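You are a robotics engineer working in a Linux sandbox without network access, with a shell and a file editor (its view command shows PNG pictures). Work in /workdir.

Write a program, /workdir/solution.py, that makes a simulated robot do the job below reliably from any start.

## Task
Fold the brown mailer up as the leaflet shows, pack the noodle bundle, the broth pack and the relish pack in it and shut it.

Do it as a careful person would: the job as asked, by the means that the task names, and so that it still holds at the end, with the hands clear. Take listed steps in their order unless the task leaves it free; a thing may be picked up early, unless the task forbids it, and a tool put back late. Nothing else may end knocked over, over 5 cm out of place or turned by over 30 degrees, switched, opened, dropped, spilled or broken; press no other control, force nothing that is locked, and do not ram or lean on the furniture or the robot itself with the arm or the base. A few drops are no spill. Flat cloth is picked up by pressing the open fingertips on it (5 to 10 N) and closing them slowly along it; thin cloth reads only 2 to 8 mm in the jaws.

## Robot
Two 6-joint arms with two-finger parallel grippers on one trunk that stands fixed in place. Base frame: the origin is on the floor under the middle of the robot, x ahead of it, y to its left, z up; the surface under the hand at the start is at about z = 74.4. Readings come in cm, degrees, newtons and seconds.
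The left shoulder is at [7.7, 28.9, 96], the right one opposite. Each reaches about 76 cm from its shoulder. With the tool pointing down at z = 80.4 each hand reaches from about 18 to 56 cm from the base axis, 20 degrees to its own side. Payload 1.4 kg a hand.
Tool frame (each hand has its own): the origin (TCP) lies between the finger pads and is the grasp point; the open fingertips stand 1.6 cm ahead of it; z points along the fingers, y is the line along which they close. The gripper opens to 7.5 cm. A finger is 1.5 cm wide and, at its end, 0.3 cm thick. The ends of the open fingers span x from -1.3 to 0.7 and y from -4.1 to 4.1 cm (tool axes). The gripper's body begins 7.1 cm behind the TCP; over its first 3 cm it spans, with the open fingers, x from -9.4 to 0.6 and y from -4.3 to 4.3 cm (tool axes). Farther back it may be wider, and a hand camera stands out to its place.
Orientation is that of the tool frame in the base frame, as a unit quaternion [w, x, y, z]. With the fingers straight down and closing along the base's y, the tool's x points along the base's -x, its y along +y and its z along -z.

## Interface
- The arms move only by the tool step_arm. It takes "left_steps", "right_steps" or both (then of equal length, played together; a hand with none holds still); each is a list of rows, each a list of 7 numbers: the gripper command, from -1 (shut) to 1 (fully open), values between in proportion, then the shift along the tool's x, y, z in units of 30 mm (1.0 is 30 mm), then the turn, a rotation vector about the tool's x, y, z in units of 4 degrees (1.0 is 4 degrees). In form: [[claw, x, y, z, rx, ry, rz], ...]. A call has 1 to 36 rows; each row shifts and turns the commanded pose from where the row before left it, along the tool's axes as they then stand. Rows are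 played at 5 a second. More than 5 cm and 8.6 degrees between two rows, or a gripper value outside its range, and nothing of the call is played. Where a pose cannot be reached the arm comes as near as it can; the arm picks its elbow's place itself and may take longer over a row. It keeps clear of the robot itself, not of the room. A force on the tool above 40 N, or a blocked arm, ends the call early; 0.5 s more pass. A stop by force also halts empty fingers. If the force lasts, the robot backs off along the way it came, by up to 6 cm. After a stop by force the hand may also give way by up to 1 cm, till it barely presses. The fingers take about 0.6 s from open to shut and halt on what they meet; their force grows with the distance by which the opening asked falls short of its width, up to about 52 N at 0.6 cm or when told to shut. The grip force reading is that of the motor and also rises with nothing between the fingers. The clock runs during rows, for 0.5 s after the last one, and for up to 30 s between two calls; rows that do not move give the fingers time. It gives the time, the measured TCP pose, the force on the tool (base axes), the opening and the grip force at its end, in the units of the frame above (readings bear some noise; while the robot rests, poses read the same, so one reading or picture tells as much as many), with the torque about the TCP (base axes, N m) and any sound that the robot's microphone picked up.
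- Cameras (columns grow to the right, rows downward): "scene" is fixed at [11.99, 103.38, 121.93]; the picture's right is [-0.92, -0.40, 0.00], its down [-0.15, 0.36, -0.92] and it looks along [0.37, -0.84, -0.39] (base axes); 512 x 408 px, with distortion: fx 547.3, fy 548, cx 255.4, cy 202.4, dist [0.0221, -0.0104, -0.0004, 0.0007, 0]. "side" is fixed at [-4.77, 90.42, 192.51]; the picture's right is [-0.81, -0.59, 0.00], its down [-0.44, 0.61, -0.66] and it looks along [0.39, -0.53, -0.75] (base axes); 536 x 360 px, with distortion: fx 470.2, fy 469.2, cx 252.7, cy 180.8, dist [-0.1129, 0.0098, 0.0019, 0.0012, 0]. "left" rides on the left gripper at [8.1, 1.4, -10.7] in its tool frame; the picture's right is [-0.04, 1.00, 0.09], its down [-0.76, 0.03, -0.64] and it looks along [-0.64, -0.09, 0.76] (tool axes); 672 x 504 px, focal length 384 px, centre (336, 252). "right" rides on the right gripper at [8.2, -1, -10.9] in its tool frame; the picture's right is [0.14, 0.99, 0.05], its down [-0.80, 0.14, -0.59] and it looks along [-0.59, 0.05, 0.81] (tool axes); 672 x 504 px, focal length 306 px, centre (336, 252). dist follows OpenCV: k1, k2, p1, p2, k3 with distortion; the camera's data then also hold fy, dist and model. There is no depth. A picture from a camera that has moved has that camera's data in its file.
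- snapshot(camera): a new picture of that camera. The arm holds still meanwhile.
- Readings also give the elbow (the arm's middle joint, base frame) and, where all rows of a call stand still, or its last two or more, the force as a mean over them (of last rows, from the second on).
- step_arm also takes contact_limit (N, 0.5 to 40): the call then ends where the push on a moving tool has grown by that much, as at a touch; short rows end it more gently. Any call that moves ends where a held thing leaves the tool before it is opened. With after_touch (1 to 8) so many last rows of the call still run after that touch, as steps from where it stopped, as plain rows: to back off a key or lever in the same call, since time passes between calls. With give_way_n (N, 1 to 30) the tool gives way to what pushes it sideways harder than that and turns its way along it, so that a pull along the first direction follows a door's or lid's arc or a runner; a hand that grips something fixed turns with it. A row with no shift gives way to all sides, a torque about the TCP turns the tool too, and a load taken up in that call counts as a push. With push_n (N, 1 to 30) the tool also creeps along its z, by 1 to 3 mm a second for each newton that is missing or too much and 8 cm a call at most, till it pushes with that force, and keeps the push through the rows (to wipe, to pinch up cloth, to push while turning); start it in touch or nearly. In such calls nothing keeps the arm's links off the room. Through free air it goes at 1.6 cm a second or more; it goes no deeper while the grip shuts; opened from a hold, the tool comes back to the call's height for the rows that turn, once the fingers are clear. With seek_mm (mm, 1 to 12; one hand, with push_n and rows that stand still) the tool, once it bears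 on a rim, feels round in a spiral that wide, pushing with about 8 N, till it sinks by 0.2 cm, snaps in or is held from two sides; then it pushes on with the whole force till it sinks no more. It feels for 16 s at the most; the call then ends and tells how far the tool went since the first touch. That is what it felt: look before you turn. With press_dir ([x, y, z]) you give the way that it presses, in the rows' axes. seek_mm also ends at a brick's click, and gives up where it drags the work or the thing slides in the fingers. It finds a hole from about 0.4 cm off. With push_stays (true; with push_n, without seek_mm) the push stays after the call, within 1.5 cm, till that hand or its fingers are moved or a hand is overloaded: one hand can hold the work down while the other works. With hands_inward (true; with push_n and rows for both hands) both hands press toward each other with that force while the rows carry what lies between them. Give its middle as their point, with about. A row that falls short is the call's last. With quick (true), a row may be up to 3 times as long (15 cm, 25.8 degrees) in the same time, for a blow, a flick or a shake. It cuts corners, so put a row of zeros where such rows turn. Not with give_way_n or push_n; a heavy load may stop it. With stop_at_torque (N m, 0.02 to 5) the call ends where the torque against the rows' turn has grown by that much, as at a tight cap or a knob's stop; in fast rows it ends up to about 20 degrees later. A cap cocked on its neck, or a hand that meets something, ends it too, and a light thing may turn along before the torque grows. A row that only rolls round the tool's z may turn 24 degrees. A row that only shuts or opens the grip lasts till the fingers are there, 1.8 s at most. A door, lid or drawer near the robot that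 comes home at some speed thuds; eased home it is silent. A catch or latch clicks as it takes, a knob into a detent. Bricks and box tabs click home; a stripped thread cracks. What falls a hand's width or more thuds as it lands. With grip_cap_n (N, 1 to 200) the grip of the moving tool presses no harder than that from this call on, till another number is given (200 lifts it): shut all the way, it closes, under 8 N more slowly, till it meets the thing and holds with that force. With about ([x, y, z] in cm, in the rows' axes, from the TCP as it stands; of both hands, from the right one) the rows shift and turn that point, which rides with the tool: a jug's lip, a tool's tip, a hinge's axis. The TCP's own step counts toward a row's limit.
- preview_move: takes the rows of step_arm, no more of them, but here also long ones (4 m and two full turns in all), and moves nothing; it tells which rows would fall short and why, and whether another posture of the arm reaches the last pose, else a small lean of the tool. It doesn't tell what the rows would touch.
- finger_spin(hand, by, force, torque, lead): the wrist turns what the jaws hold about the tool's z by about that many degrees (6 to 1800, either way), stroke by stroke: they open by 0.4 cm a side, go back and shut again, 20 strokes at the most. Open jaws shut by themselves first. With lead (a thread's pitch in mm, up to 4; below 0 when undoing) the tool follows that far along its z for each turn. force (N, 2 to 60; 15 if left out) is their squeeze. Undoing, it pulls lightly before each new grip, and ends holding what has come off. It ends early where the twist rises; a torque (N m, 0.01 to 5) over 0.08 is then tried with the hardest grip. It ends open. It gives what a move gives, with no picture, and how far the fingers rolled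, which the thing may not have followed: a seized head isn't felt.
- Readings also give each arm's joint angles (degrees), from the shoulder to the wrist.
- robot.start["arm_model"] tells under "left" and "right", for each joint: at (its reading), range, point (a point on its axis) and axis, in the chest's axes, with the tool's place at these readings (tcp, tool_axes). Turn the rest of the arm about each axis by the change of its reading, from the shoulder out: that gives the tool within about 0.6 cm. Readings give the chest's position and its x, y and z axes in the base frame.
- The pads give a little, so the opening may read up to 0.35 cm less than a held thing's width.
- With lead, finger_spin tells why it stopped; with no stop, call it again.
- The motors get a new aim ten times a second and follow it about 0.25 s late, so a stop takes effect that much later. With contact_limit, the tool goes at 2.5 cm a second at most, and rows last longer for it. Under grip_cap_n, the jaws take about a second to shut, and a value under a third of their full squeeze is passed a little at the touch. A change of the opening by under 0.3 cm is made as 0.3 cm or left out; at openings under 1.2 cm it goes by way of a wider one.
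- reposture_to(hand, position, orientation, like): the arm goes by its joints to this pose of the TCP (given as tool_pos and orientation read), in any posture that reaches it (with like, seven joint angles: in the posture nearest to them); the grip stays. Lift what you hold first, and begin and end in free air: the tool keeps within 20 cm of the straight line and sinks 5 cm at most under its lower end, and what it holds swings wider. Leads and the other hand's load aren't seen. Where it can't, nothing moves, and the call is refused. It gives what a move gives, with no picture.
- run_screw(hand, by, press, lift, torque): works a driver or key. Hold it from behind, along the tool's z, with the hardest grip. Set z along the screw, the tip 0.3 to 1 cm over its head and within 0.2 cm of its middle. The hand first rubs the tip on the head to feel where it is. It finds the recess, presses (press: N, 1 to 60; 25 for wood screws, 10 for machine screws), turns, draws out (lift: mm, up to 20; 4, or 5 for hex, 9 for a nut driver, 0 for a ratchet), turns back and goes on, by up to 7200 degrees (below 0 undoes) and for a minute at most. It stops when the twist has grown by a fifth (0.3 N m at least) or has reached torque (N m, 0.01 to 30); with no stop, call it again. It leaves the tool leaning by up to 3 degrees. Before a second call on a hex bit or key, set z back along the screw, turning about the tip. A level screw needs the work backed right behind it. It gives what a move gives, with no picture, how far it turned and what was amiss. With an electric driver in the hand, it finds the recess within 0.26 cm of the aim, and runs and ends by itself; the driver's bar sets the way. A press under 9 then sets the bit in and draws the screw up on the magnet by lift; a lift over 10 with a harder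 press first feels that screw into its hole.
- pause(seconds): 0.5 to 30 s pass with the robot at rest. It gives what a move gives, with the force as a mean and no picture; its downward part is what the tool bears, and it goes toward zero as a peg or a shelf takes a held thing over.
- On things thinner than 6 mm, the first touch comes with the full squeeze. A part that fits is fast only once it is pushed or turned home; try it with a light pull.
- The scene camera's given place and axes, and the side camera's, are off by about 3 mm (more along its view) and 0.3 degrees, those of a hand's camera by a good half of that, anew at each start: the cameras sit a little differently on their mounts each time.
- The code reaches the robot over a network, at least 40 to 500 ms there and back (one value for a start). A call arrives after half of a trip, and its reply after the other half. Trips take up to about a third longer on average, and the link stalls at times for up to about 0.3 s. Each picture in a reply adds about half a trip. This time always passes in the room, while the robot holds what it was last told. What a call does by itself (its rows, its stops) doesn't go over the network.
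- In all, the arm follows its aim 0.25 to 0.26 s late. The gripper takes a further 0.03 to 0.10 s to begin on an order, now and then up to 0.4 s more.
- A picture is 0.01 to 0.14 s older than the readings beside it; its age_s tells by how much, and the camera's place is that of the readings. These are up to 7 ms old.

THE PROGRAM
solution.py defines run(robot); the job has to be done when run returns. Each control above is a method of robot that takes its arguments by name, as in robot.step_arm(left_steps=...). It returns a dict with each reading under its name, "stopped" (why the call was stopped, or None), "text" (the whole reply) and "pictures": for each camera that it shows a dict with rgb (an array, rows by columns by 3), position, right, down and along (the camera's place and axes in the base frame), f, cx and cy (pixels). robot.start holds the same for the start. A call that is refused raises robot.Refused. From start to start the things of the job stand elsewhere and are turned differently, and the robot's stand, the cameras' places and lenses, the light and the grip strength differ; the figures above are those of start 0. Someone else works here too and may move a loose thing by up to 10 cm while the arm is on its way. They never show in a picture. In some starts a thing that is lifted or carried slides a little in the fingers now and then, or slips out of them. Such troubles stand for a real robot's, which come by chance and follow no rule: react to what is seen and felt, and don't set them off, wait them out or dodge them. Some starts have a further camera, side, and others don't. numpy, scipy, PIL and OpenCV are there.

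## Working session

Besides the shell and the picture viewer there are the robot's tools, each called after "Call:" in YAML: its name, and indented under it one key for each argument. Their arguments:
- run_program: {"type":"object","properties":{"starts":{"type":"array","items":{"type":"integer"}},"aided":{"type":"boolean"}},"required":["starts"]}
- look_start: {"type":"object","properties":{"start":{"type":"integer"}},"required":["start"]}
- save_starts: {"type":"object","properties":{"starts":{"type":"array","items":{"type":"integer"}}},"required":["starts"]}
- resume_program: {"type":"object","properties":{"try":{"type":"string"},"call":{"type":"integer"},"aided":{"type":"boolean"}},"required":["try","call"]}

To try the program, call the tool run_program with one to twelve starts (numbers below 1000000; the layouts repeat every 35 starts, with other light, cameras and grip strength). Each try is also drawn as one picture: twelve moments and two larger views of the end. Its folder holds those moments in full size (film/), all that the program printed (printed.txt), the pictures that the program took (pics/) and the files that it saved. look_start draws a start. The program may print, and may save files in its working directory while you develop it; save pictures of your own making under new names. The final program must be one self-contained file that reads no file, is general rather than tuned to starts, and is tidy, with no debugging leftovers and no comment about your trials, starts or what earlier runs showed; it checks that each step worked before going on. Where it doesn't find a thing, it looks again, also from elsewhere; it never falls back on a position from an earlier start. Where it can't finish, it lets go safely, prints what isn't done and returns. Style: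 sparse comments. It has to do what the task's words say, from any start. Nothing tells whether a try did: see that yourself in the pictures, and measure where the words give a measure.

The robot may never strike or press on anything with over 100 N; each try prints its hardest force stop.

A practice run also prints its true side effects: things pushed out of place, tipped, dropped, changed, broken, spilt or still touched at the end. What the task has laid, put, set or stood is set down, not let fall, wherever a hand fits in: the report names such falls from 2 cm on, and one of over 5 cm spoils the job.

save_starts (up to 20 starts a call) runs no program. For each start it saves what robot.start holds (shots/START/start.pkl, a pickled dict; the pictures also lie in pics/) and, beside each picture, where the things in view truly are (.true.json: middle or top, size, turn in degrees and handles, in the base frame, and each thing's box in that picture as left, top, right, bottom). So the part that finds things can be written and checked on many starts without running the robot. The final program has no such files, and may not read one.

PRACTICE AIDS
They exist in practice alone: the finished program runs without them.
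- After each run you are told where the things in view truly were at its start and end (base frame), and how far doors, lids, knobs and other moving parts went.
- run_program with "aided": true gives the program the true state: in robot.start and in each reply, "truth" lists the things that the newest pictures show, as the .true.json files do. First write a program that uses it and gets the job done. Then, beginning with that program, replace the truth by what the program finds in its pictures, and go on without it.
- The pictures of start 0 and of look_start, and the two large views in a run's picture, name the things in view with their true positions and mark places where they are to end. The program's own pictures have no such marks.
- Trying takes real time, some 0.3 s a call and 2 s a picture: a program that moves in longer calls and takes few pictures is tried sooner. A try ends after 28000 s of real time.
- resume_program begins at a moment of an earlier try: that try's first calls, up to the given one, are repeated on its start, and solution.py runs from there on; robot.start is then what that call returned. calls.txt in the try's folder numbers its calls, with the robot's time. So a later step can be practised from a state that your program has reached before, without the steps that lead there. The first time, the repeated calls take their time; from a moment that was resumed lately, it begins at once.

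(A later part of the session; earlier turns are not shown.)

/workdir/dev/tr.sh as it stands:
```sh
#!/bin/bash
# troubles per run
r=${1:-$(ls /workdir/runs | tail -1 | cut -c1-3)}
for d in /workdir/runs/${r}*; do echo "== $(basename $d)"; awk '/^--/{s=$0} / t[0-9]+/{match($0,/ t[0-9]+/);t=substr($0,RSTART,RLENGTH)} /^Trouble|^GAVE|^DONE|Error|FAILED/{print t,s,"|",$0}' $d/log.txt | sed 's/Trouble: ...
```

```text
truly, parts that move: brown mailer left lid wing turns from 90 (shut) to 0 (open) degrees: 0 at the start, 0 to 172 on the way, 103.2 at the end; brown mailer left back ear turns from 90 (shut) to 0 (open) degrees: 0 at the start, -0.9 to 149.9 on the way, 89.5 at the end; brown mailer left inner wall turns from 90 (shut) to 0 (open) degrees: 0 at the start, 0 to 105.2 on the way, 98.7 at the end; brown mailer left wall top turns from 90 (shut) to 0 (open) degrees: 0 at the start, 0 to 99 on the way, 80.6 at the end; brown mailer left outer wall turns from 90 (shut) to 0 (open) degrees: -0 at the start, -1 to 90.4 on the way, 89.6 at the end; brown mailer lid turns from 90 (shut) to 0 (open) degrees: -0 at the start, -1.5 to 91.1 on the way, 91.1 at the end; brown mailer back wall turns from 90 (shut) to 0 (open) degrees: -0 at the start, -0 to 138.3 on the way, 91.2 at the end; brown mailer tuck flap turns from 90 (shut) to 0 (open) degrees: -0 at the start, -0 to 115.2 on the way, 88.5 at the end

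start 25: the program ran to its end; ended at 876 s after 670 calls; force stops 0; side effects: none; picture: runs/062_start25/film.png
truly, at the start (base frame, cm): brown mailer middle [33.4, -5.4, 73.5], turned -88.0 degrees; noodle bundle middle [53.8, -31.2, 74.2], turned -53.0 degrees; brown mailer inside top [33.8, -5.3, 73.7], turned -88.0 degrees; broth pack middle [34.7, 38.2, 74.2], turned 49.0 degrees; relish pack middle [33.0, -45.8, 74.1], turned -6.0 degrees; brown mailer left front ear middle [24.0, 6.9, 73.5], turned to -0.0 degrees (shut 90.0, open 0.0); brown mailer left outer wall middle [32.9, 8.1, 73.5], turned to -0.0 degrees (shut 90.0, open 0.0); brown mailer front wall middle [24.3, -5.7, 73.5], turned to 0.0 degrees (shut 90.0, open 0.0); brown mailer left wall top middle [32.8, 11.6, 73.5], turned to 0.0 degrees (shut 90.0, open 0.0); brown mailer left inner wall middle [32.7, 15.0, 73.5], turned to 0.0 degrees (shut 90.0, open 0.0); brown mailer left back ear middle [41.8, 7.6, 73.5], turned to 0.0 degrees (shut 90.0, open 0.0); brown mailer back wall middle [42.4, -5.0, 73.5], turned to -0.0 degrees (shut 90.0, open 0.0); brown mailer right inner wall middle [34.1, -25.8, 73.5], turned to 0.0 degrees (shut 90.0, open 0.0); brown mailer right wall top middle [34.0, -22.3, 73.5], turned to 0.0 degrees (shut 90.0, open 0.0); brown mailer right outer wall middle [33.8, -18.8, 73.5], turned to -0.0 degrees (shut 90.0, open 0.0); brown mailer right front ear middle [24.9, -18.3, 73.5], turned to -0.0 degrees (shut 90.0, open 0.0)
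truly, at the end (base frame, cm): brown mailer middle [42.4, 1.0, 73.5], turned -94.0 degrees; noodle bundle middle [42.5, 0.6, 74.5], turned 87.0 degrees; brown mailer inside top [42.8, 1.0, 73.7], turned -94.0 degrees; broth pack middle [42.2, 1.3, 76.1], turned -94.0 degrees; relish pack middle [42.1, 0.9, 77.6], turned 87.0 degrees; brown mailer left wall top middle [43.2, 11.0, 79.9], turned to 80.4 degrees (shut 90.0, open 0.0); brown mailer left front ear middle [39.8, 11.2, 76.6], turned to 89.5 degrees (shut 90.0, open 0.0); brown mailer right wall top middle [41.7, -9.0, 79.9], turned to 80.7 degrees (shut 90.0, open 0.0); brown mailer left outer wall middle [43.2, 11.3, 76.7], turned to 89.6 degrees (shut 90.0, open 0.0); brown mailer left inner wall middle [43.1, 10.6, 76.9], turned to 98.9 degrees (shut 90.0, open 0.0); brown mailer left lid wing middle [43.1, 9.6, 77.3], turned to 103.2 degrees (shut 90.0, open 0.0); brown mailer right outer wall middle [41.7, -9.3, 76.7], turned to 89.6 degrees (shut 90.0, open 0.0); brown mailer right inner wall middle [41.8, -8.6, 76.9], turned to 98.6 degrees (shut 90.0, open 0.0); brown mailer left back ear middle [46.4, 10.8, 76.5], turned to 89.5 degrees (shut 90.0, open 0.0); brown mailer right lid wing middle [41.9, -7.7, 77.3], turned to 103.1 degrees (shut 90.0, open 0.0); brown mailer front wall middle [36.5, 1.4, 76.7], turned to 89.2 degrees (shut 90.0, open 0.0)
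truly, parts that move: brown mailer left front ear turns from 90 (shut) to 0 (open) degrees: -0 at the start, -24.9 to 155.9 on the way, 89.5 at the end; brown mailer left outer wall turns from 90 (shut) to 0 (open) degrees: -0 at the start, -1.1 to 90.4 on the way, 89.6 at the end; brown mailer front wall turns from 90 (shut) to 0 (open) degrees: 0 at the start, -20.2 to 145.3 on the way, 89.2 at the end; brown mailer left wall top turns from 90 (shut) to 0 (open) degrees: 0 at the start, 0 to 98.9 on the way, 80.4 at the end; brown mailer left inner wall turns from 90 (shut) to 0 (open) degrees: 0 at the start, 0 to 109.3 on the way, 98.9 at the end; brown mailer left back ear turns from 90 (shut) to 0 (open) degrees: 0 at the start, 0 to 151.5 on the way, 89.5 at the end; brown mailer back wall turns from 90 (shut) to 0 (open) degrees: -0 at the start, -0 to 138.6 on the way, 91.2 at the end; brown mailer right inner wall turns from 90 (shut) to 0 (open) degrees: 0 at the start, 0 to 110.1 on the way, 98.6 at the end

start 27: the program ran to its end; ended at 1004 s after 698 calls; force stops 0; side effects: none; picture: runs/062_start27/film.png
truly, at the start (base frame, cm): brown mailer middle [43.4, -21.9, 74.2], turned -13.0 degrees; noodle bundle middle [57.4, -41.7, 74.9], turned -154.0 degrees; brown mailer inside top [43.5, -21.5, 74.4], turned -13.0 degrees; broth pack middle [39.4, 30.9, 74.9], turned 54.0 degrees; relish pack middle [32.5, -41.5, 74.9], turned -172.0 degrees; brown mailer left lid wing middle [36.4, -1.7, 74.2], turned to 0.0 degrees (shut 90.0, open 0.0); brown mailer front wall middle [41.3, -30.7, 74.2], turned to 0.0 degrees (shut 90.0, open 0.0); brown mailer left back ear middle [33.2, -10.3, 74.2], turned to 0.0 degrees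 (shut 90.0, open 0.0); brown mailer left front ear middle [29.0, -27.6, 74.2], turned to -0.0 degrees (shut 90.0, open 0.0); brown mailer left inner wall middle [23.5, -17.1, 74.2], turned to -0.0 degrees (shut 90.0, open 0.0); brown mailer left wall top middle [26.9, -17.9, 74.2], turned to -0.0 degrees (shut 90.0, open 0.0); brown mailer left outer wall middle [30.3, -18.7, 74.2], turned to -0.0 degrees (shut 90.0, open 0.0); brown mailer lid middle [47.6, -4.4, 74.2], turned to -0.0 degrees (shut 90.0, open 0.0); brown mailer right front ear middle [53.6, -33.5, 74.2], turned to -0.0 degrees (shut 90.0, open 0.0); brown mailer back wall middle [45.5, -13.1, 74.2], turned to -0.0 degrees (shut 90.0, open 0.0); brown mailer tuck flap middle [49.6, 3.9, 74.2], turned to -0.0 degrees (shut 90.0, open 0.0)
truly, at the end (base frame, cm): brown mailer middle [41.3, 1.6, 74.2], turned -94.0 degrees; noodle bundle middle [41.7, 1.3, 75.2], turned -93.0 degrees; brown mailer inside top [41.7, 1.6, 74.4], turned -94.0 degrees; broth pack middle [41.1, 1.5, 76.9], turned -94.0 degrees; relish pack middle [41.3, 1.4, 78.5], turned -97.0 degrees; brown mailer left wall top middle [41.9, 11.6, 80.6], turned to 80.8 degrees (shut 90.0, open 0.0); brown mailer left front ear middle [38.6, 11.8, 77.3], turned to 89.5 degrees (shut 90.0, open 0.0); brown mailer left outer wall middle [41.9, 11.9, 77.4], turned to 89.6 degrees (shut 90.0, open 0.0); brown mailer left inner wall middle [41.8, 11.2, 77.5], turned to 98.4 degrees (shut 90.0, open 0.0); brown mailer right wall top middle [40.6, -8.4, 80.6], turned to 80.7 degrees (shut 90.0, open 0.0); brown mailer left lid wing middle [41.8, 10.2, 78.0], turned to 103.3 degrees (shut 90.0, open 0.0); brown mailer right front ear middle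 [37.3, -8.2, 77.3], turned to 89.5 degrees (shut 90.0, open 0.0); brown mailer left back ear middle [45.1, 11.4, 77.2], turned to 89.5 degrees (shut 90.0, open 0.0); brown mailer right outer wall middle [40.6, -8.7, 77.4], turned to 89.6 degrees (shut 90.0, open 0.0); brown mailer right inner wall middle [40.7, -8.0, 77.5], turned to 98.5 degrees (shut 90.0, open 0.0); brown mailer right lid wing middle [40.8, -7.1, 78.0], turned to 103.1 degrees (shut 90.0, open 0.0)
truly, parts that move: brown mailer left lid wing turns from 90 (shut) to 0 (open) degrees: 0 at the start, 0 to 172 on the way, 103.3 at the end; brown mailer front wall turns from 90 (shut) to 0 (open) degrees: 0 at the start, -20.5 to 146.8 on the way, 89.2 at the end; brown mailer left back ear turns from 90 (shut) to 0 (open) degrees: 0 at the start, 0 to 150.2 on the way, 89.5 at the end; brown mailer left front ear turns from 90 (shut) to 0 (open) degrees: -0 at the start, -27.9 to 154.8 on the way, 89.5 at the end; brown mailer left inner wall turns from 90 (shut) to 0 (open) degrees: -0 at the start, -0 to 105.6 on the way, 98.4 at the end; brown mailer left wall top turns from 90 (shut) to 0 (open) degrees: -0 at the start, -0 to 99.2 on the way, 80.8 at the end; brown mailer left outer wall turns from 90 (shut) to 0 (open) degrees: -0 at the start, -1.2 to 90.5 on the way, 89.6 at the end; brown mailer lid turns from 90 (shut) to 0 (open) degrees: -0 at the start, -6 to 91.1 on the way, 91.1 at the end

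start 29: the program ran to its end; ended at 1070 s after 663 calls; force stops 0; side effects: none; picture: runs/062_start29/film.png
truly, at the start (base frame, cm): brown mailer middle [42.4, 13.5, 74.4], turned -87.0 degrees; noodle bundle middle [38.1, 48.8, 75.1], turned -133.0 degrees; brown mailer inside top [42.8, 13.6, 74.6], turned -87.0 degrees; broth pack middle [49.7, -20.2, 75.1], turned 118.0 degrees; relish pack middle [34.3, -19.7, 75.0], turned -115.0 degrees; brown mailer left front ear middle [32.9, 25.7, 74.4], turned to -0.0 degrees (shut 90.0, open 0.0); brown mailer right front ear middle [34.0, 0.5, 74.4], turned to -0.0 degrees (shut 90.0, open 0.0); brown mailer left outer wall middle [41.8, 27.0, 74.4], turned to -0.0 degrees (shut 90.0, open 0.0); brown mailer front wall middle [33.4, 13.1, 74.4], turned to 0.0 degrees (shut 90.0, open 0.0); brown mailer left wall top middle [41.6, 30.5, 74.4], turned to 0.0 degrees (shut 90.0, open 0.0); brown mailer left inner wall middle [41.5, 33.9, 74.4], turned to 0.0 degrees (shut 90.0, open 0.0); brown mailer right inner wall middle [43.3, -6.9, 74.4], turned to 0.0 degrees (shut 90.0, open 0.0); brown mailer right wall top middle [43.2, -3.4, 74.4], turned to 0.0 degrees (shut 90.0, open 0.0); brown mailer right outer wall middle [43.0, 0.0, 74.4], turned to -0.0 degrees (shut 90.0, open 0.0); brown mailer left back ear middle [50.7, 26.5, 74.4], turned to 0.0 degrees (shut 90.0, open 0.0); brown mailer back wall middle [51.4, 13.9, 74.4], turned to -0.0 degrees (shut 90.0, open 0.0)
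truly, at the end (base frame, cm): brown mailer middle [42.4, 1.5, 74.4], turned -93.0 degrees; noodle bundle middle [42.6, 1.6, 75.4], turned 87.0 degrees; brown mailer inside top [42.8, 1.5, 74.6], turned -93.0 degrees; broth pack middle [42.3, 1.7, 77.1], turned -92.0 degrees; relish pack middle [42.4, 0.9, 78.7], turned -96.0 degrees; brown mailer left wall top middle [42.9, 11.5, 80.8], turned to 80.7 degrees (shut 90.0, open 0.0); brown mailer left front ear middle [39.6, 11.6, 77.5], turned to 89.5 degrees (shut 90.0, open 0.0); brown mailer right wall top middle [41.9, -8.5, 80.8], turned to 82.4 degrees (shut 90.0, open 0.0); brown mailer left outer wall middle [42.9, 11.8, 77.6], turned to 89.6 degrees (shut 90.0, open 0.0); brown mailer left inner wall middle [42.9, 11.1, 77.7], turned to 98.6 degrees (shut 90.0, open 0.0); brown mailer right front ear middle [38.6, -8.4, 77.5], turned to 89.5 degrees (shut 90.0, open 0.0); brown mailer left lid wing middle [42.9, 10.1, 78.2], turned to 103.3 degrees (shut 90.0, open 0.0); brown mailer right outer wall middle [41.9, -8.9, 77.6], turned to 89.6 degrees (shut 90.0, open 0.0); brown mailer right inner wall middle [41.9, -8.2, 77.7], turned to 96.9 degrees (shut 90.0, open 0.0); brown mailer left back ear middle [46.1, 11.3, 77.4], turned to 89.5 degrees (shut 90.0, open 0.0); brown mailer right lid wing middle [42.0, -7.2, 78.2], turned to 102.9 degrees (shut 90.0, open 0.0)
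truly, parts that move: brown mailer left front ear turns from 90 (shut) to 0 (open) degrees: -0 at the start, -26.1 to 152.7 on the way, 89.5 at the end; brown mailer right front ear turns from 90 (shut) to 0 (open) degrees: -0 at the start, -26.1 to 158.7 on the way, 89.5 at the end; brown mailer left outer wall turns from 90 (shut) to 0 (open) degrees: -0 at the start, -1 to 90.4 on the way, 89.6 at the end; brown mailer front wall turns from 90 (shut) to 0 (open) degrees: 0 at the start, -20.3 to 145.7 on the way, 89.2 at the end; brown mailer left wall top turns from 90 (shut) to 0 (open) degrees: 0 at the start, 0 to 99.1 on the way, 80.7 at the end; brown mailer left inner wall turns from 90 (shut) to 0 (open) degrees: 0 at the start, 0 to 104.3 on the way, 98.6 at the end; brown mailer right inner wall turns from 90 (shut) to 0 (open) degrees: 0 at the start, 0 to 107.7 on the way, 96.9 at the end; brown mailer right wall top turns from 90 (shut) to 0 (open) degrees: 0 at the start, 0 to 99.1 on the way, 82.4 at the end

start 30: the program ran to its end; ended at 1002 s after 679 calls; force stops 0; side effects: none; picture: runs/062_start30/film.png
truly, at the start (base frame, cm): brown mailer middle [38.5, 26.9, 75.0], turned -172.0 degrees; noodle bundle middle [43.9, 48.2, 75.7], turned -120.0 degrees; brown mailer inside top [38.6, 26.5, 75.2], turned -172.0 degrees; broth pack middle [37.9, -25.3, 75.7], turned -166.0 degrees; relish pack middle [58.4, -0.3, 75.6], turned -64.0 degrees; brown mailer right outer wall middle [25.1, 25.1, 75.0], turned to -0.0 degrees (shut 90.0, open 0.0); brown mailer right wall top middle [21.7, 24.6, 75.0], turned to 0.0 degrees (shut 90.0, open 0.0); brown mailer right front ear middle [24.8, 34.0, 75.0], turned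 to -0.0 degrees (shut 90.0, open 0.0); brown mailer right lid wing middle [29.5, 7.5, 75.0], turned to 0.0 degrees (shut 90.0, open 0.0); brown mailer right inner wall middle [18.3, 24.1, 75.0], turned to 0.0 degrees (shut 90.0, open 0.0); brown mailer right back ear middle [27.2, 16.4, 75.0], turned to 0.0 degrees (shut 90.0, open 0.0); brown mailer front wall middle [37.3, 35.9, 75.0], turned to 0.0 degrees (shut 90.0, open 0.0); brown mailer tuck flap middle [42.1, 0.7, 75.0], turned to -0.0 degrees (shut 90.0, open 0.0); brown mailer back wall middle [39.7, 17.9, 75.0], turned to -0.0 degrees (shut 90.0, open 0.0); brown mailer lid middle [40.9, 9.1, 75.0], turned to -0.0 degrees (shut 90.0, open 0.0); brown mailer left outer wall middle [51.9, 28.7, 75.0], turned to -0.0 degrees (shut 90.0, open 0.0)
truly, at the end (base frame, cm): brown mailer middle [43.0, 1.4, 75.0], turned -93.0 degrees; noodle bundle middle [43.0, 2.3, 76.0], turned 87.0 degrees; brown mailer inside top [43.4, 1.4, 75.2], turned -93.0 degrees; broth pack middle [42.7, 1.0, 77.7], turned -92.0 degrees; relish pack middle [42.8, 1.6, 79.3], turned -90.0 degrees; brown mailer left wall top middle [43.6, 11.4, 81.4], turned to 80.6 degrees (shut 90.0, open 0.0); brown mailer left front ear middle [40.3, 11.6, 78.1], turned to 89.5 degrees (shut 90.0, open 0.0); brown mailer right wall top middle [42.4, -8.6, 81.4], turned to 80.9 degrees (shut 90.0, open 0.0); brown mailer left outer wall middle [43.7, 11.8, 78.2], turned to 89.6 degrees (shut 90.0, open 0.0); brown mailer left inner wall middle [43.6, 11.0, 78.3], turned to 98.7 degrees (shut 90.0, open 0.0); brown mailer right front ear middle [39.1, -8.4, 78.1], turned to 89.5 degrees (shut 90.0, open 0.0); brown mailer left lid wing middle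 [43.6, 10.1, 78.8], turned to 103.3 degrees (shut 90.0, open 0.0); brown mailer right outer wall middle [42.4, -8.9, 78.2], turned to 89.6 degrees (shut 90.0, open 0.0); brown mailer right inner wall middle [42.5, -8.2, 78.3], turned to 98.4 degrees (shut 90.0, open 0.0); brown mailer left back ear middle [46.8, 11.2, 78.0], turned to 89.5 degrees (shut 90.0, open 0.0); brown mailer right lid wing middle [42.6, -7.2, 78.8], turned to 103.1 degrees (shut 90.0, open 0.0)
truly, parts that move: brown mailer right outer wall turns from 90 (shut) to 0 (open) degrees: -0 at the start, -1.3 to 90.4 on the way, 89.6 at the end; brown mailer right wall top turns from 90 (shut) to 0 (open) degrees: 0 at the start, 0 to 99.1 on the way, 80.9 at the end; brown mailer right front ear turns from 90 (shut) to 0 (open) degrees: -0 at the start, -24.7 to 151.2 on the way, 89.5 at the end; brown mailer right lid wing turns from 90 (shut) to 0 (open) degrees: 0 at the start, -0.4 to 172 on the way, 103.1 at the end; brown mailer right inner wall turns from 90 (shut) to 0 (open) degrees: 0 at the start, 0 to 108.1 on the way, 98.4 at the end; brown mailer right back ear turns from 90 (shut) to 0 (open) degrees: 0 at the start, -2.6 to 153.1 on the way, 89.5 at the end; brown mailer front wall turns from 90 (shut) to 0 (open) degrees: 0 at the start, -21.2 to 145.3 on the way, 89.2 at the end; brown mailer tuck flap turns from 90 (shut) to 0 (open) degrees: -0 at the start, -0 to 115.2 on the way, 88.5 at the end

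start 31: the program ran to its end; ended at 1096 s after 657 calls; force stops 0; side effects: none; picture: runs/062_start31/film.png
truly, at the start (base frame, cm): brown mailer middle [38.8, -6.0, 73.3], turned -133.0 degrees; noodle bundle middle [34.1, -44.5, 73.9], turned -33.0 degrees; brown mailer inside top [39.1, -6.2, 73.4], turned -133.0 degrees; broth pack middle [31.9, 17.2, 73.9], turned 85.0 degrees; relish pack middle [37.2, -30.8, 73.9], turned -49.0 degrees; brown mailer front wall middle [32.2, 0.2, 73.3], turned to 0.0 degrees (shut 90.0, open 0.0); brown mailer right front ear middle [23.7, -9.1, 73.3], turned to -0.0 degrees (shut 90.0, open 0.0); brown mailer left front ear middle [40.8, 9.4, 73.3], turned to -0.0 degrees (shut 90.0, open 0.0); brown mailer right inner wall middle [24.9, -20.9, 73.3], turned to 0.0 degrees (shut 90.0, open 0.0); brown mailer right back ear middle [36.7, -21.3, 73.3], turned to 0.0 degrees (shut 90.0, open 0.0); brown mailer right outer wall middle [29.6, -15.9, 73.3], turned to -0.0 degrees (shut 90.0, open 0.0); brown mailer left outer wall middle [48.0, 3.9, 73.3], turned to -0.0 degrees (shut 90.0, open 0.0); brown mailer right wall top middle [27.2, -18.4, 73.3], turned to -0.0 degrees (shut 90.0, open 0.0); brown mailer right lid wing middle [44.1, -26.7, 73.3], turned to 0.0 degrees (shut 90.0, open 0.0); brown mailer left wall top middle [50.3, 6.5, 73.3], turned to 0.0 degrees (shut 90.0, open 0.0); brown mailer back wall middle [45.4, -12.1, 73.3], turned to -0.0 degrees (shut 90.0, open 0.0)
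truly, at the end (base frame, cm): brown mailer middle [43.5, 1.2, 73.3], turned -99.0 degrees; noodle bundle middle [43.1, 0.3, 74.2], turned 81.0 degrees; brown mailer inside top [43.9, 1.1, 73.4], turned -99.0 degrees; broth pack middle [43.5, 1.2, 75.7], turned 82.0 degrees; brown mailer left wall top middle [45.0, 11.1, 79.6], turned to 80.8 degrees (shut 90.0, open 0.0); brown mailer left front ear middle [41.7, 11.6, 76.3], turned to 89.5 degrees (shut 90.0, open 0.0); brown mailer right wall top middle [42.0, -8.7, 79.6], turned to 80.3 degrees (shut 90.0, open 0.0); brown mailer left outer wall middle [45.0, 11.4, 76.5], turned to 89.6 degrees (shut 90.0, open 0.0); brown mailer right front ear middle [38.7, -8.2, 76.3], turned to 89.5 degrees (shut 90.0, open 0.0); brown mailer right outer wall middle [41.9, -9.1, 76.5], turned to 89.6 degrees (shut 90.0, open 0.0); brown mailer left inner wall middle [44.9, 10.7, 76.6], turned to 98.5 degrees (shut 90.0, open 0.0); brown mailer left lid wing middle [44.8, 9.7, 77.1], turned to 103.3 degrees (shut 90.0, open 0.0); brown mailer right inner wall middle [42.0, -8.4, 76.6], turned to 98.9 degrees (shut 90.0, open 0.0); brown mailer right lid wing middle [42.2, -7.4, 77.1], turned to 103.2 degrees (shut 90.0, open 0.0); brown mailer left back ear middle [48.2, 10.6, 76.2], turned to 89.5 degrees (shut 90.0, open 0.0); brown mailer front wall middle [37.6, 2.1, 76.4], turned to 89.2 degrees (shut 90.0, open 0.0)
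truly, parts that move: brown mailer front wall turns from 90 (shut) to 0 (open) degrees: 0 at the start, -20.3 to 145.2 on the way, 89.2 at the end; brown mailer right front ear turns from 90 (shut) to 0 (open) degrees: -0 at the start, -24.6 to 151.7 on the way, 89.5 at the end; brown mailer left front ear turns from 90 (shut) to 0 (open) degrees: -0 at the start, -24.6 to 152.8 on the way, 89.5 at the end; brown mailer right inner wall turns from 90 (shut) to 0 (open) degrees: 0 at the start, 0 to 111.3 on the way, 98.9 at the end; brown mailer right back ear turns from 90 (shut) to 0 (open) degrees: 0 at the start, -2.6 to 151.8 on the way, 89.5 at the end; brown mailer right outer wall turns from 90 (shut) to 0 (open) degrees: -0 at the start, -1.6 to 90.4 on the way, 89.6 at the end; brown mailer left outer wall turns from 90 (shut) to 0 (open) degrees: -0 at the start, -1.2 to 90.5 on the way, 89.6 at the end; brown mailer right wall top turns from 90 (shut) to 0 (open) degrees: -0 at the start, -0 to 98.9 on the way, 80.3 at the end

start 33: the program ran to its end; ended at 789 s after 655 calls; force stops 0; side effects: none; picture: runs/062_start33/film.png
truly, at the start (base frame, cm): brown mailer middle [44.5, -3.4, 73.3], turned -120.0 degrees; noodle bundle middle [57.1, 24.8, 73.9], turned -73.0 degrees; brown mailer inside top [44.8, -3.6, 73.4], turned -120.0 degrees; broth pack middle [62.0, -46.6, 73.9], turned -9.0 degrees; relish pack middle [72.0, -25.2, 73.9], turned -177.0 degrees; brown mailer right inner wall middle [34.2, -21.0, 73.3], turned to 0.0 degrees (shut 90.0, open 0.0); brown mailer right wall top middle [35.9, -18.0, 73.3], turned to 0.0 degrees (shut 90.0, open 0.0); brown mailer front wall middle [36.7, 1.2, 73.3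], turned to 0.0 degrees (shut 90.0, open 0.0); brown mailer right outer wall middle [37.7, -15.0, 73.3], turned to -0.0 degrees (shut 90.0, open 0.0); brown mailer left front ear middle [43.1, 12.0, 73.3], turned to -0.0 degrees (shut 90.0, open 0.0); brown mailer right front ear middle [30.4, -9.8, 73.3], turned to -0.0 degrees (shut 90.0, open 0.0); brown mailer right back ear middle [45.8, -18.8, 73.3], turned to 0.0 degrees (shut 90.0, open 0.0); brown mailer left outer wall middle [51.3, 8.3, 73.3], turned to -0.0 degrees (shut 90.0, open 0.0); brown mailer left wall top middle [53.0, 11.3, 73.3], turned to 0.0 degrees (shut 90.0, open 0.0); brown mailer right lid wing middle [54.3, -22.4, 73.3], turned to 0.0 degrees (shut 90.0, open 0.0); brown mailer left inner wall middle [54.7, 14.3, 73.3], turned to 0.0 degrees (shut 90.0, open 0.0)
truly, at the end (base frame, cm): brown mailer middle [41.4, 1.4, 73.3], turned -93.0 degrees; noodle bundle middle [41.6, 1.9, 74.2], turned -94.0 degrees; brown mailer inside top [41.8, 1.4, 73.4], turned -93.0 degrees; broth pack middle [41.3, 0.4, 75.9], turned 87.0 degrees; relish pack middle [41.2, 0.9, 77.4], turned -93.0 degrees; brown mailer left wall top middle [42.0, 11.4, 79.6], turned to 81.0 degrees (shut 90.0, open 0.0); brown mailer left front ear middle [38.7, 11.6, 76.3], turned to 89.5 degrees (shut 90.0, open 0.0); brown mailer right wall top middle [40.9, -8.6, 79.6], turned to 81.2 degrees (shut 90.0, open 0.0); brown mailer left outer wall middle [42.0, 11.7, 76.4], turned to 89.6 degrees (shut 90.0, open 0.0); brown mailer left inner wall middle [42.0, 11.0, 76.6], turned to 98.3 degrees (shut 90.0, open 0.0); brown mailer left lid wing middle [42.0, 10.0, 77.1], turned to 103.2 degrees (shut 90.0, open 0.0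); brown mailer right front ear middle [37.6, -8.4, 76.3], turned to 89.5 degrees (shut 90.0, open 0.0); brown mailer right outer wall middle [40.9, -9.0, 76.4], turned to 89.6 degrees (shut 90.0, open 0.0); brown mailer right inner wall middle [40.9, -8.2, 76.6], turned to 98.0 degrees (shut 90.0, open 0.0); brown mailer left back ear middle [45.2, 11.2, 76.2], turned to 89.5 degrees (shut 90.0, open 0.0); brown mailer right lid wing middle [41.0, -7.3, 77.1], turned to 102.2 degrees (shut 90.0, open 0.0)
truly, parts that move: brown mailer right inner wall turns from 90 (shut) to 0 (open) degrees: 0 at the start, 0 to 104.6 on the way, 98 at the end; brown mailer right wall top turns from 90 (shut) to 0 (open) degrees: 0 at the start, 0 to 99 on the way, 81.2 at the end; brown mailer front wall turns from 90 (shut) to 0 (open) degrees: 0 at the start, -24.9 to 144.4 on the way, 89.2 at the end; brown mailer right outer wall turns from 90 (shut) to 0 (open) degrees: -0 at the start, -1.6 to 90.4 on the way, 89.6 at the end; brown mailer left front ear turns from 90 (shut) to 0 (open) degrees: -0 at the start, -22.4 to 155.4 on the way, 89.5 at the end; brown mailer right front ear turns from 90 (shut) to 0 (open) degrees: -0 at the start, -22.4 to 155 on the way, 89.5 at the end; brown mailer right back ear turns from 90 (shut) to 0 (open) degrees: 0 at the start, -2.6 to 151.1 on the way, 89.5 at the end; brown mailer left outer wall turns from 90 (shut) to 0 (open) degrees: -0 at the start, -1 to 90.5 on the way, 89.6 at the end

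start 34: the program ran to its end; ended at 874 s after 691 calls; force stops 0; side effects: none; picture: runs/062_start34/film.png
truly, at the start (base frame, cm): brown mailer middle [41.3, -11.2, 74.7], turned -110.0 degrees; noodle bundle middle [28.6, -42.5, 75.3], turned 47.0 degrees; brown mailer inside top [41.7, -11.4, 74.9], turned -110.0 degrees; broth pack middle [34.2, 28.3, 75.4], turned -92.0 degrees; relish pack middle [51.6, -37.8, 75.4], turned 57.0 degrees; brown mailer left front ear middle [37.2, 3.7, 74.7], turned to -0.0 degrees (shut 90.0, open 0.0); brown mailer front wall middle [32.8, -8.2, 74.7], turned to 0.0 degrees (shut 90.0, open 0.0); brown mailer right inner wall middle [34.4, -30.4, 74.7], turned to 0.0 degrees (shut 90.0, open 0.0); brown mailer right wall top middle [35.5, -27.2, 74.7], turned to 0.0 degrees (shut 90.0, open 0.0); brown mailer right front ear middle [28.6, -20.1, 74.7], turned to -0.0 degrees (shut 90.0, open 0.0); brown mailer right outer wall middle [36.7, -23.9, 74.7], turned to -0.0 degrees (shut 90.0, open 0.0); brown mailer left outer wall middle [45.9, 1.5, 74.7], turned to -0.0 degrees (shut 90.0, open 0.0); brown mailer left wall top middle [47.1, 4.8, 74.7], turned to 0.0 degrees (shut 90.0, open 0.0); brown mailer right back ear middle [45.4, -26.1, 74.7], turned to 0.0 degrees (shut 90.0, open 0.0); brown mailer left inner wall middle [48.2, 8.0, 74.7], turned to 0.0 degrees (shut 90.0, open 0.0); brown mailer left back ear middle [54.0, -2.4, 74.7], turned to 0.0 degrees (shut 90.0, open 0.0)
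truly, at the end (base frame, cm): brown mailer middle [41.3, 1.9, 74.7], turned -92.0 degrees; noodle bundle middle [41.0, 1.4, 75.6], turned 89.0 degrees; brown mailer inside top [41.7, 1.9, 74.9], turned -92.0 degrees; broth pack middle [41.3, 2.3, 77.2], turned -92.0 degrees; relish pack middle [41.1, 0.8, 78.8], turned 87.0 degrees; brown mailer left wall top middle [41.7, 11.9, 81.1], turned to 81.2 degrees (shut 90.0, open 0.0); brown mailer left front ear middle [38.3, 12.1, 77.8], turned to 89.5 degrees (shut 90.0, open 0.0); brown mailer left outer wall middle [41.7, 12.3, 77.9], turned to 89.6 degrees (shut 90.0, open 0.0); brown mailer left inner wall middle [41.6, 11.6, 78.0], turned to 98.1 degrees (shut 90.0, open 0.0); brown mailer left lid wing middle [41.7, 10.6, 78.5], turned to 103.3 degrees (shut 90.0, open 0.0); brown mailer right wall top middle [40.9, -8.1, 81.1], turned to 83.1 degrees (shut 90.0, open 0.0); brown mailer left back ear middle [44.9, 11.8, 77.7], turned to 89.5 degrees (shut 90.0, open 0.0); brown mailer right front ear middle [37.5, -8.0, 77.8], turned to 89.5 degrees (shut 90.0, open 0.0); brown mailer right outer wall middle [40.8, -8.4, 77.9], turned to 89.6 degrees (shut 90.0, open 0.0); brown mailer right inner wall middle [40.9, -7.7, 78.0], turned to 96.2 degrees (shut 90.0, open 0.0); brown mailer right lid wing middle [41.0, -6.7, 78.5], turned to 103.2 degrees (shut 90.0, open 0.0)
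truly, parts that move: brown mailer left front ear turns from 90 (shut) to 0 (open) degrees: -0 at the start, -26.4 to 156.6 on the way, 89.5 at the end; brown mailer front wall turns from 90 (shut) to 0 (open) degrees: 0 at the start, -22.1 to 145.9 on the way, 89.2 at the end; brown mailer right inner wall turns from 90 (shut) to 0 (open) degrees: 0 at the start, 0 to 105.3 on the way, 96.2 at the end; brown mailer right wall top turns from 90 (shut) to 0 (open) degrees: 0 at the start, 0 to 99.2 on the way, 83.1 at the end; brown mailer right front ear turns from 90 (shut) to 0 (open) degrees: -0 at the start, -26.4 to 153.4 on the way, 89.5 at the end; brown mailer right outer wall turns from 90 (shut) to 0 (open) degrees: -0 at the start, -1.5 to 90.4 on the way, 89.6 at the end; brown mailer left outer wall turns from 90 (shut) to 0 (open) degrees: -0 at the start, -1.1 to 90.5 on the way, 89.6 at the end; brown mailer left wall top turns from 90 (shut) to 0 (open) degrees: 0 at the start, 0 to 98.4 on the way, 81.2 at the end
```

```bash
cd /workdir/dev; ./tr.sh 062; grep -h '^home' ../runs/062*/log.txt | sed 's/box[^ ]*//' | cut -c1-80; for s in 17 20 21 25 27 29 30 31 33 34; do grep -E '^\*in' ../runs/062_start$s/log.txt | tail -1 | sed -E 's/\[ +/[/g; s/  +/ /g'; done; grep -E '^\*in|^inside' ../runs/062_start31/log.txt | cut -c1-100; ls ../runs/062_start31; mkdir -p bak2; cp core.py boxm.py eye.py room.py arr.py fold.py lid.py bak2/
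```

```text
== 062_start17
 t1043 shutting lid | DONE
== 062_start20
 t904 folding lid's wings | a wing did not fold
 t1081 shutting lid | DONE
== 062_start21
 t882 shutting lid | DONE
== 062_start25
 t876 shutting lid | DONE
== 062_start27
 t1003 shutting lid | DONE
== 062_start29
 t1068 shutting lid | DONE
== 062_start30
 t1001 shutting lid | DONE
== 062_start31
 t1094 shutting lid | DONE
== 062_start33
 t788 shutting lid | DONE
== 062_start34
 t873 shutting lid | DONE
home t1030  lid91 tuck88 |r [ 5.7 -1.3 6.7] F[ 4 -1 21]
home t1070  lid91 tuck88 |r [ 5.7 -0.1 6.4] F[ 3 -3 20]
home t871  lid91 tuck88 |r [ 5.8 -0.6 6.6] F[ 3 -3 19]
home t864  lid91 tuck88 |r [ 5.8 -1.1 6.7] F[ 2 -1 19]
home t991  lid91 tuck88 |r [ 5.9 -0.5 6.5] F[ 3 1 20]
home t1054  lid91 tuck88 |r [ 6.1 -1.3 6.5] F[ 3 -1 20]
home t989  lid91 tuck88 |r [ 6. -1.6 6.4] F[ 1 -1 18]
home t1080  lid91 tuck88 |r [ 6.4 -2.2 6.7] F[ 2 -1 20]
home t778  lid91 tuck88 |r [ 5.8 -1. 6.6] F[ 2 -2 18]
home t863  lid91 tuck88 |r [ 6.5 -0.7 6.3] F[ 3 0 19]
*in n[0.3 0.4 1.1]2/0 b[-0.7 0.1 2.7]1/0 r[0.5 -0.2 4.4]1/0
*in n[-0.1 0.1 1. ]0/0 b[0.4 0.1 2.6]0/0 r[0.7 -0.2 4.2]0/0
*in n[0.2 0.2 1.1]1/0 b[0.1 0.1 2.7]0/0 r[0.2 -0.5 4.3]0/0
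*in n[0.3 0.2 1.1]1/0 b[-0.3 -0.1 2.7]0/0 r[0. -0.2 4.2]0/0
*in n[0.2 0.6 1.1]0/0 b[0.1 -0.1 2.8]0/0 r[0.1 0. 4.4]-4/0
*in n[-0.3 0.3 1.1]0/0 b[-0.3 -0.1 2.8]1/0 r[0.5 0. 4.4]-2/0
*in n[-0.9 0.2 1.1]0/0 b[0.4 -0.2 2.8]0/0 r[-0.2 -0.1 4.4]2/0
*in n[0.8 -0.1 1.1]1/0 b[-0.2 0.1 2.6]1/0 r[0.6 -0.4 4.1]0/0
*in n[-0.6 0.3 1.1]0/0 b[0.9 -0.1 2.8]0/0 r[0.4 -0.2 4.3]0/0
*in n[0.5 0. 1. ]1/0 b[-0.4 0.2 2.6]1/0 r[1. -0.1 4.2]-1/0
*in n[ 0.8 -0.1  1.1]1/0
inside [-5.6 7.3] 0.48 t828 box[41.4,0.8,73.3]-93/0 F90 lid-0
*in n[ 0.8 -0.1  1.1]1/0 b[-0.2  0.1  2.6]1/0
inside [-5.88 5.12] 0.85 t878 box[41.4,0.8,73.3]-93/0
*in n[ 0.8 -0.1  1.1]1/0 b[-0.2  0.1  2.6]1/0 r[ 0.6 -0.4  4.1]0/0
inside [-2.76 4.24] 0.72 t929 box[41.4,0.8,73.3]-93/0
calls.txt
film
film.png
kept.pkl
log.txt
pics
printed.txt
solution.py
state.pkl
views.pkl
```

```bash
cd /workdir/runs; f(){ sed -E 's/,7[2-5]\.[0-9]\]/]/; s/\[ +/[/g; s/  +/ /g; s/\(the readings.*//' | cut -c1-130; }; awk '/^-- folding the lid/{p=1} /^-- shut/{p=0} p' 062_start20/log.txt | f | head -24; awk '/^-- shut/{p=1} p' 062_start31/log.txt | f | tail -14
```

```text
-- folding the lid's wings
*station e(0.0,-0.1,-0) t849 box[39.8,0.9]-92/0
*moved e(-0.1,-0.1,-0) t856 box[39.8,0.9]-92/0
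lid held t862 box[39.9,0.9]-92/0 lid-3 |r [6.8 7.1 13.9] F[1 -1 0] w0.22/50
*take_lid e(-0.1,0.0,-1) t864 box[39.9,0.9]-92/0 lid1
pressing t872 box[39.7,0.8]-91/0 Lw28 |l [-13. 7.2 11.2] F[-3 5 -1]
pressing t874 box[39.7,0.8]-91/0 Lw102 |l [-8.9 5.7 11.1] F[-2 -2 0]
pressing t877 box[39.8,0.9]-91/0 Lw139 |l [-6.6 5.5 11.3] F[-1 0 0]
pressing t879 box[39.7,0.9]-91/0 lid-0 Lw172 |l [-6.8 6.5 11.3] F[1 -3 0]
clamped t886 box[39.7,1.0]-91/0 |l [-6.8 6.5 11.1] F[2 -1 5] w0.65/6
*leave_lid e(-0.0,0.0,-1) dRw6 t890 box[39.7,1.0]-91/0
pressing t895 box[39.4,1.3]-95/0 lid0 Rw19 |r [11.9 8. 11.1] F[2 3 1]
pressing t897 box[38.9,1.8]-99/0 Rw21 |r [8.7 9.5 11.5] F[6 2 0]
pressing t900 box[38.8,1.8]-98/0 lid3 Rw11 |r [6.2 8.7 11.9] F[3 3 0]
pressing t902 box[38.9,1.7]-97/0 lid-1 Rw9 |r [6.1 8.6 11.4] F[-1 0 0]
clamped t904 box[38.9,1.7]-97/0 Rw19 |r [7.3 8.3 8.8] F[2 1 2]
Trouble: a wing did not fold
*let_go e(0.1,-0.0,-0) dLFe-18 dLBe-8 dLw69 dLt-9 dRFe-11 dRt-20 t922 box[38.7,1.6]-101/0 Lw104 Rw8
*station e(0.1,-0.0,-0) t922 box[38.7,1.6]-101/0
*moved e(-0.2,-0.0,-1) t930 box[38.7,1.6]-101/0 lid2
*take_front e(0.1,-0.1,-1) t936 box[39.0,1.6]-101/0
front taken t936 box[39.0,1.6]-101/0 |r [5.8 -5.4 0.9] F[2 0 11] w0.22/50
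*tow e(-0.1,0.0,-0) t939 box[40.2,0.5]-93/0
*station e(0.0,-0.0,-0) t946 box[40.2,0.5]-93/0
left t1048 box[41.8,1.2]-95/0 lid-2 tuck91 |l [-2.2 5.5 19. ] F[0 -1 4]
stage t1051 box[41.8,1.2]-95/0 lid7 tuck115 |l [-2.9 4.3 15.8] F[-1 -3 7]
stage t1054 box[41.9,1.2]-95/0 B90 lid9 |l [-2.7 2.7 15.9] F[1 1 6] w4.35/9
astride t1055 box[41.9,1.2]-95/0 |l [-2.7 2.7 15.8] F[0 0 6]
lid t1057 box[41.9,1.2]-95/0 B91 lid29 |l [-2.6 -1.1 14. ] F[0 0 6]
lid t1060 box[42.6,1.3]-96/0 lid54 |l [-2.6 -3.7 11. ] F[3 1 1]
lid t1062 box[42.7,1.3]-96/0 lid64 tuck114 |l [-2.6 -4.5 9.5] F[1 0 2]
lid t1064 box[43.3,1.3]-97/0 lid68 |l [-2.4 -4.9 8.9] F[0 -2 6]
pressing t1072 box[43.3,1.3]-97/0 lid70 |r [5.7 -1.3 9.5] F[2 -1 4]
gone t1077 box[43.5,1.2]-99/0 tuck102 |r [5.7 -1.3 9.5] F[-1 -1 4]
home t1080 box[43.5,1.2]-99/0 lid91 tuck88 |r [6.4 -2.2 6.7] F[2 -1 20]
*shut e(0.4,-0.0,-0) t1083 box[43.5,1.2]-99/0
*shut e(0.3,0.1,-1) t1094 box[43.5,1.2]-99/0
DONE
```

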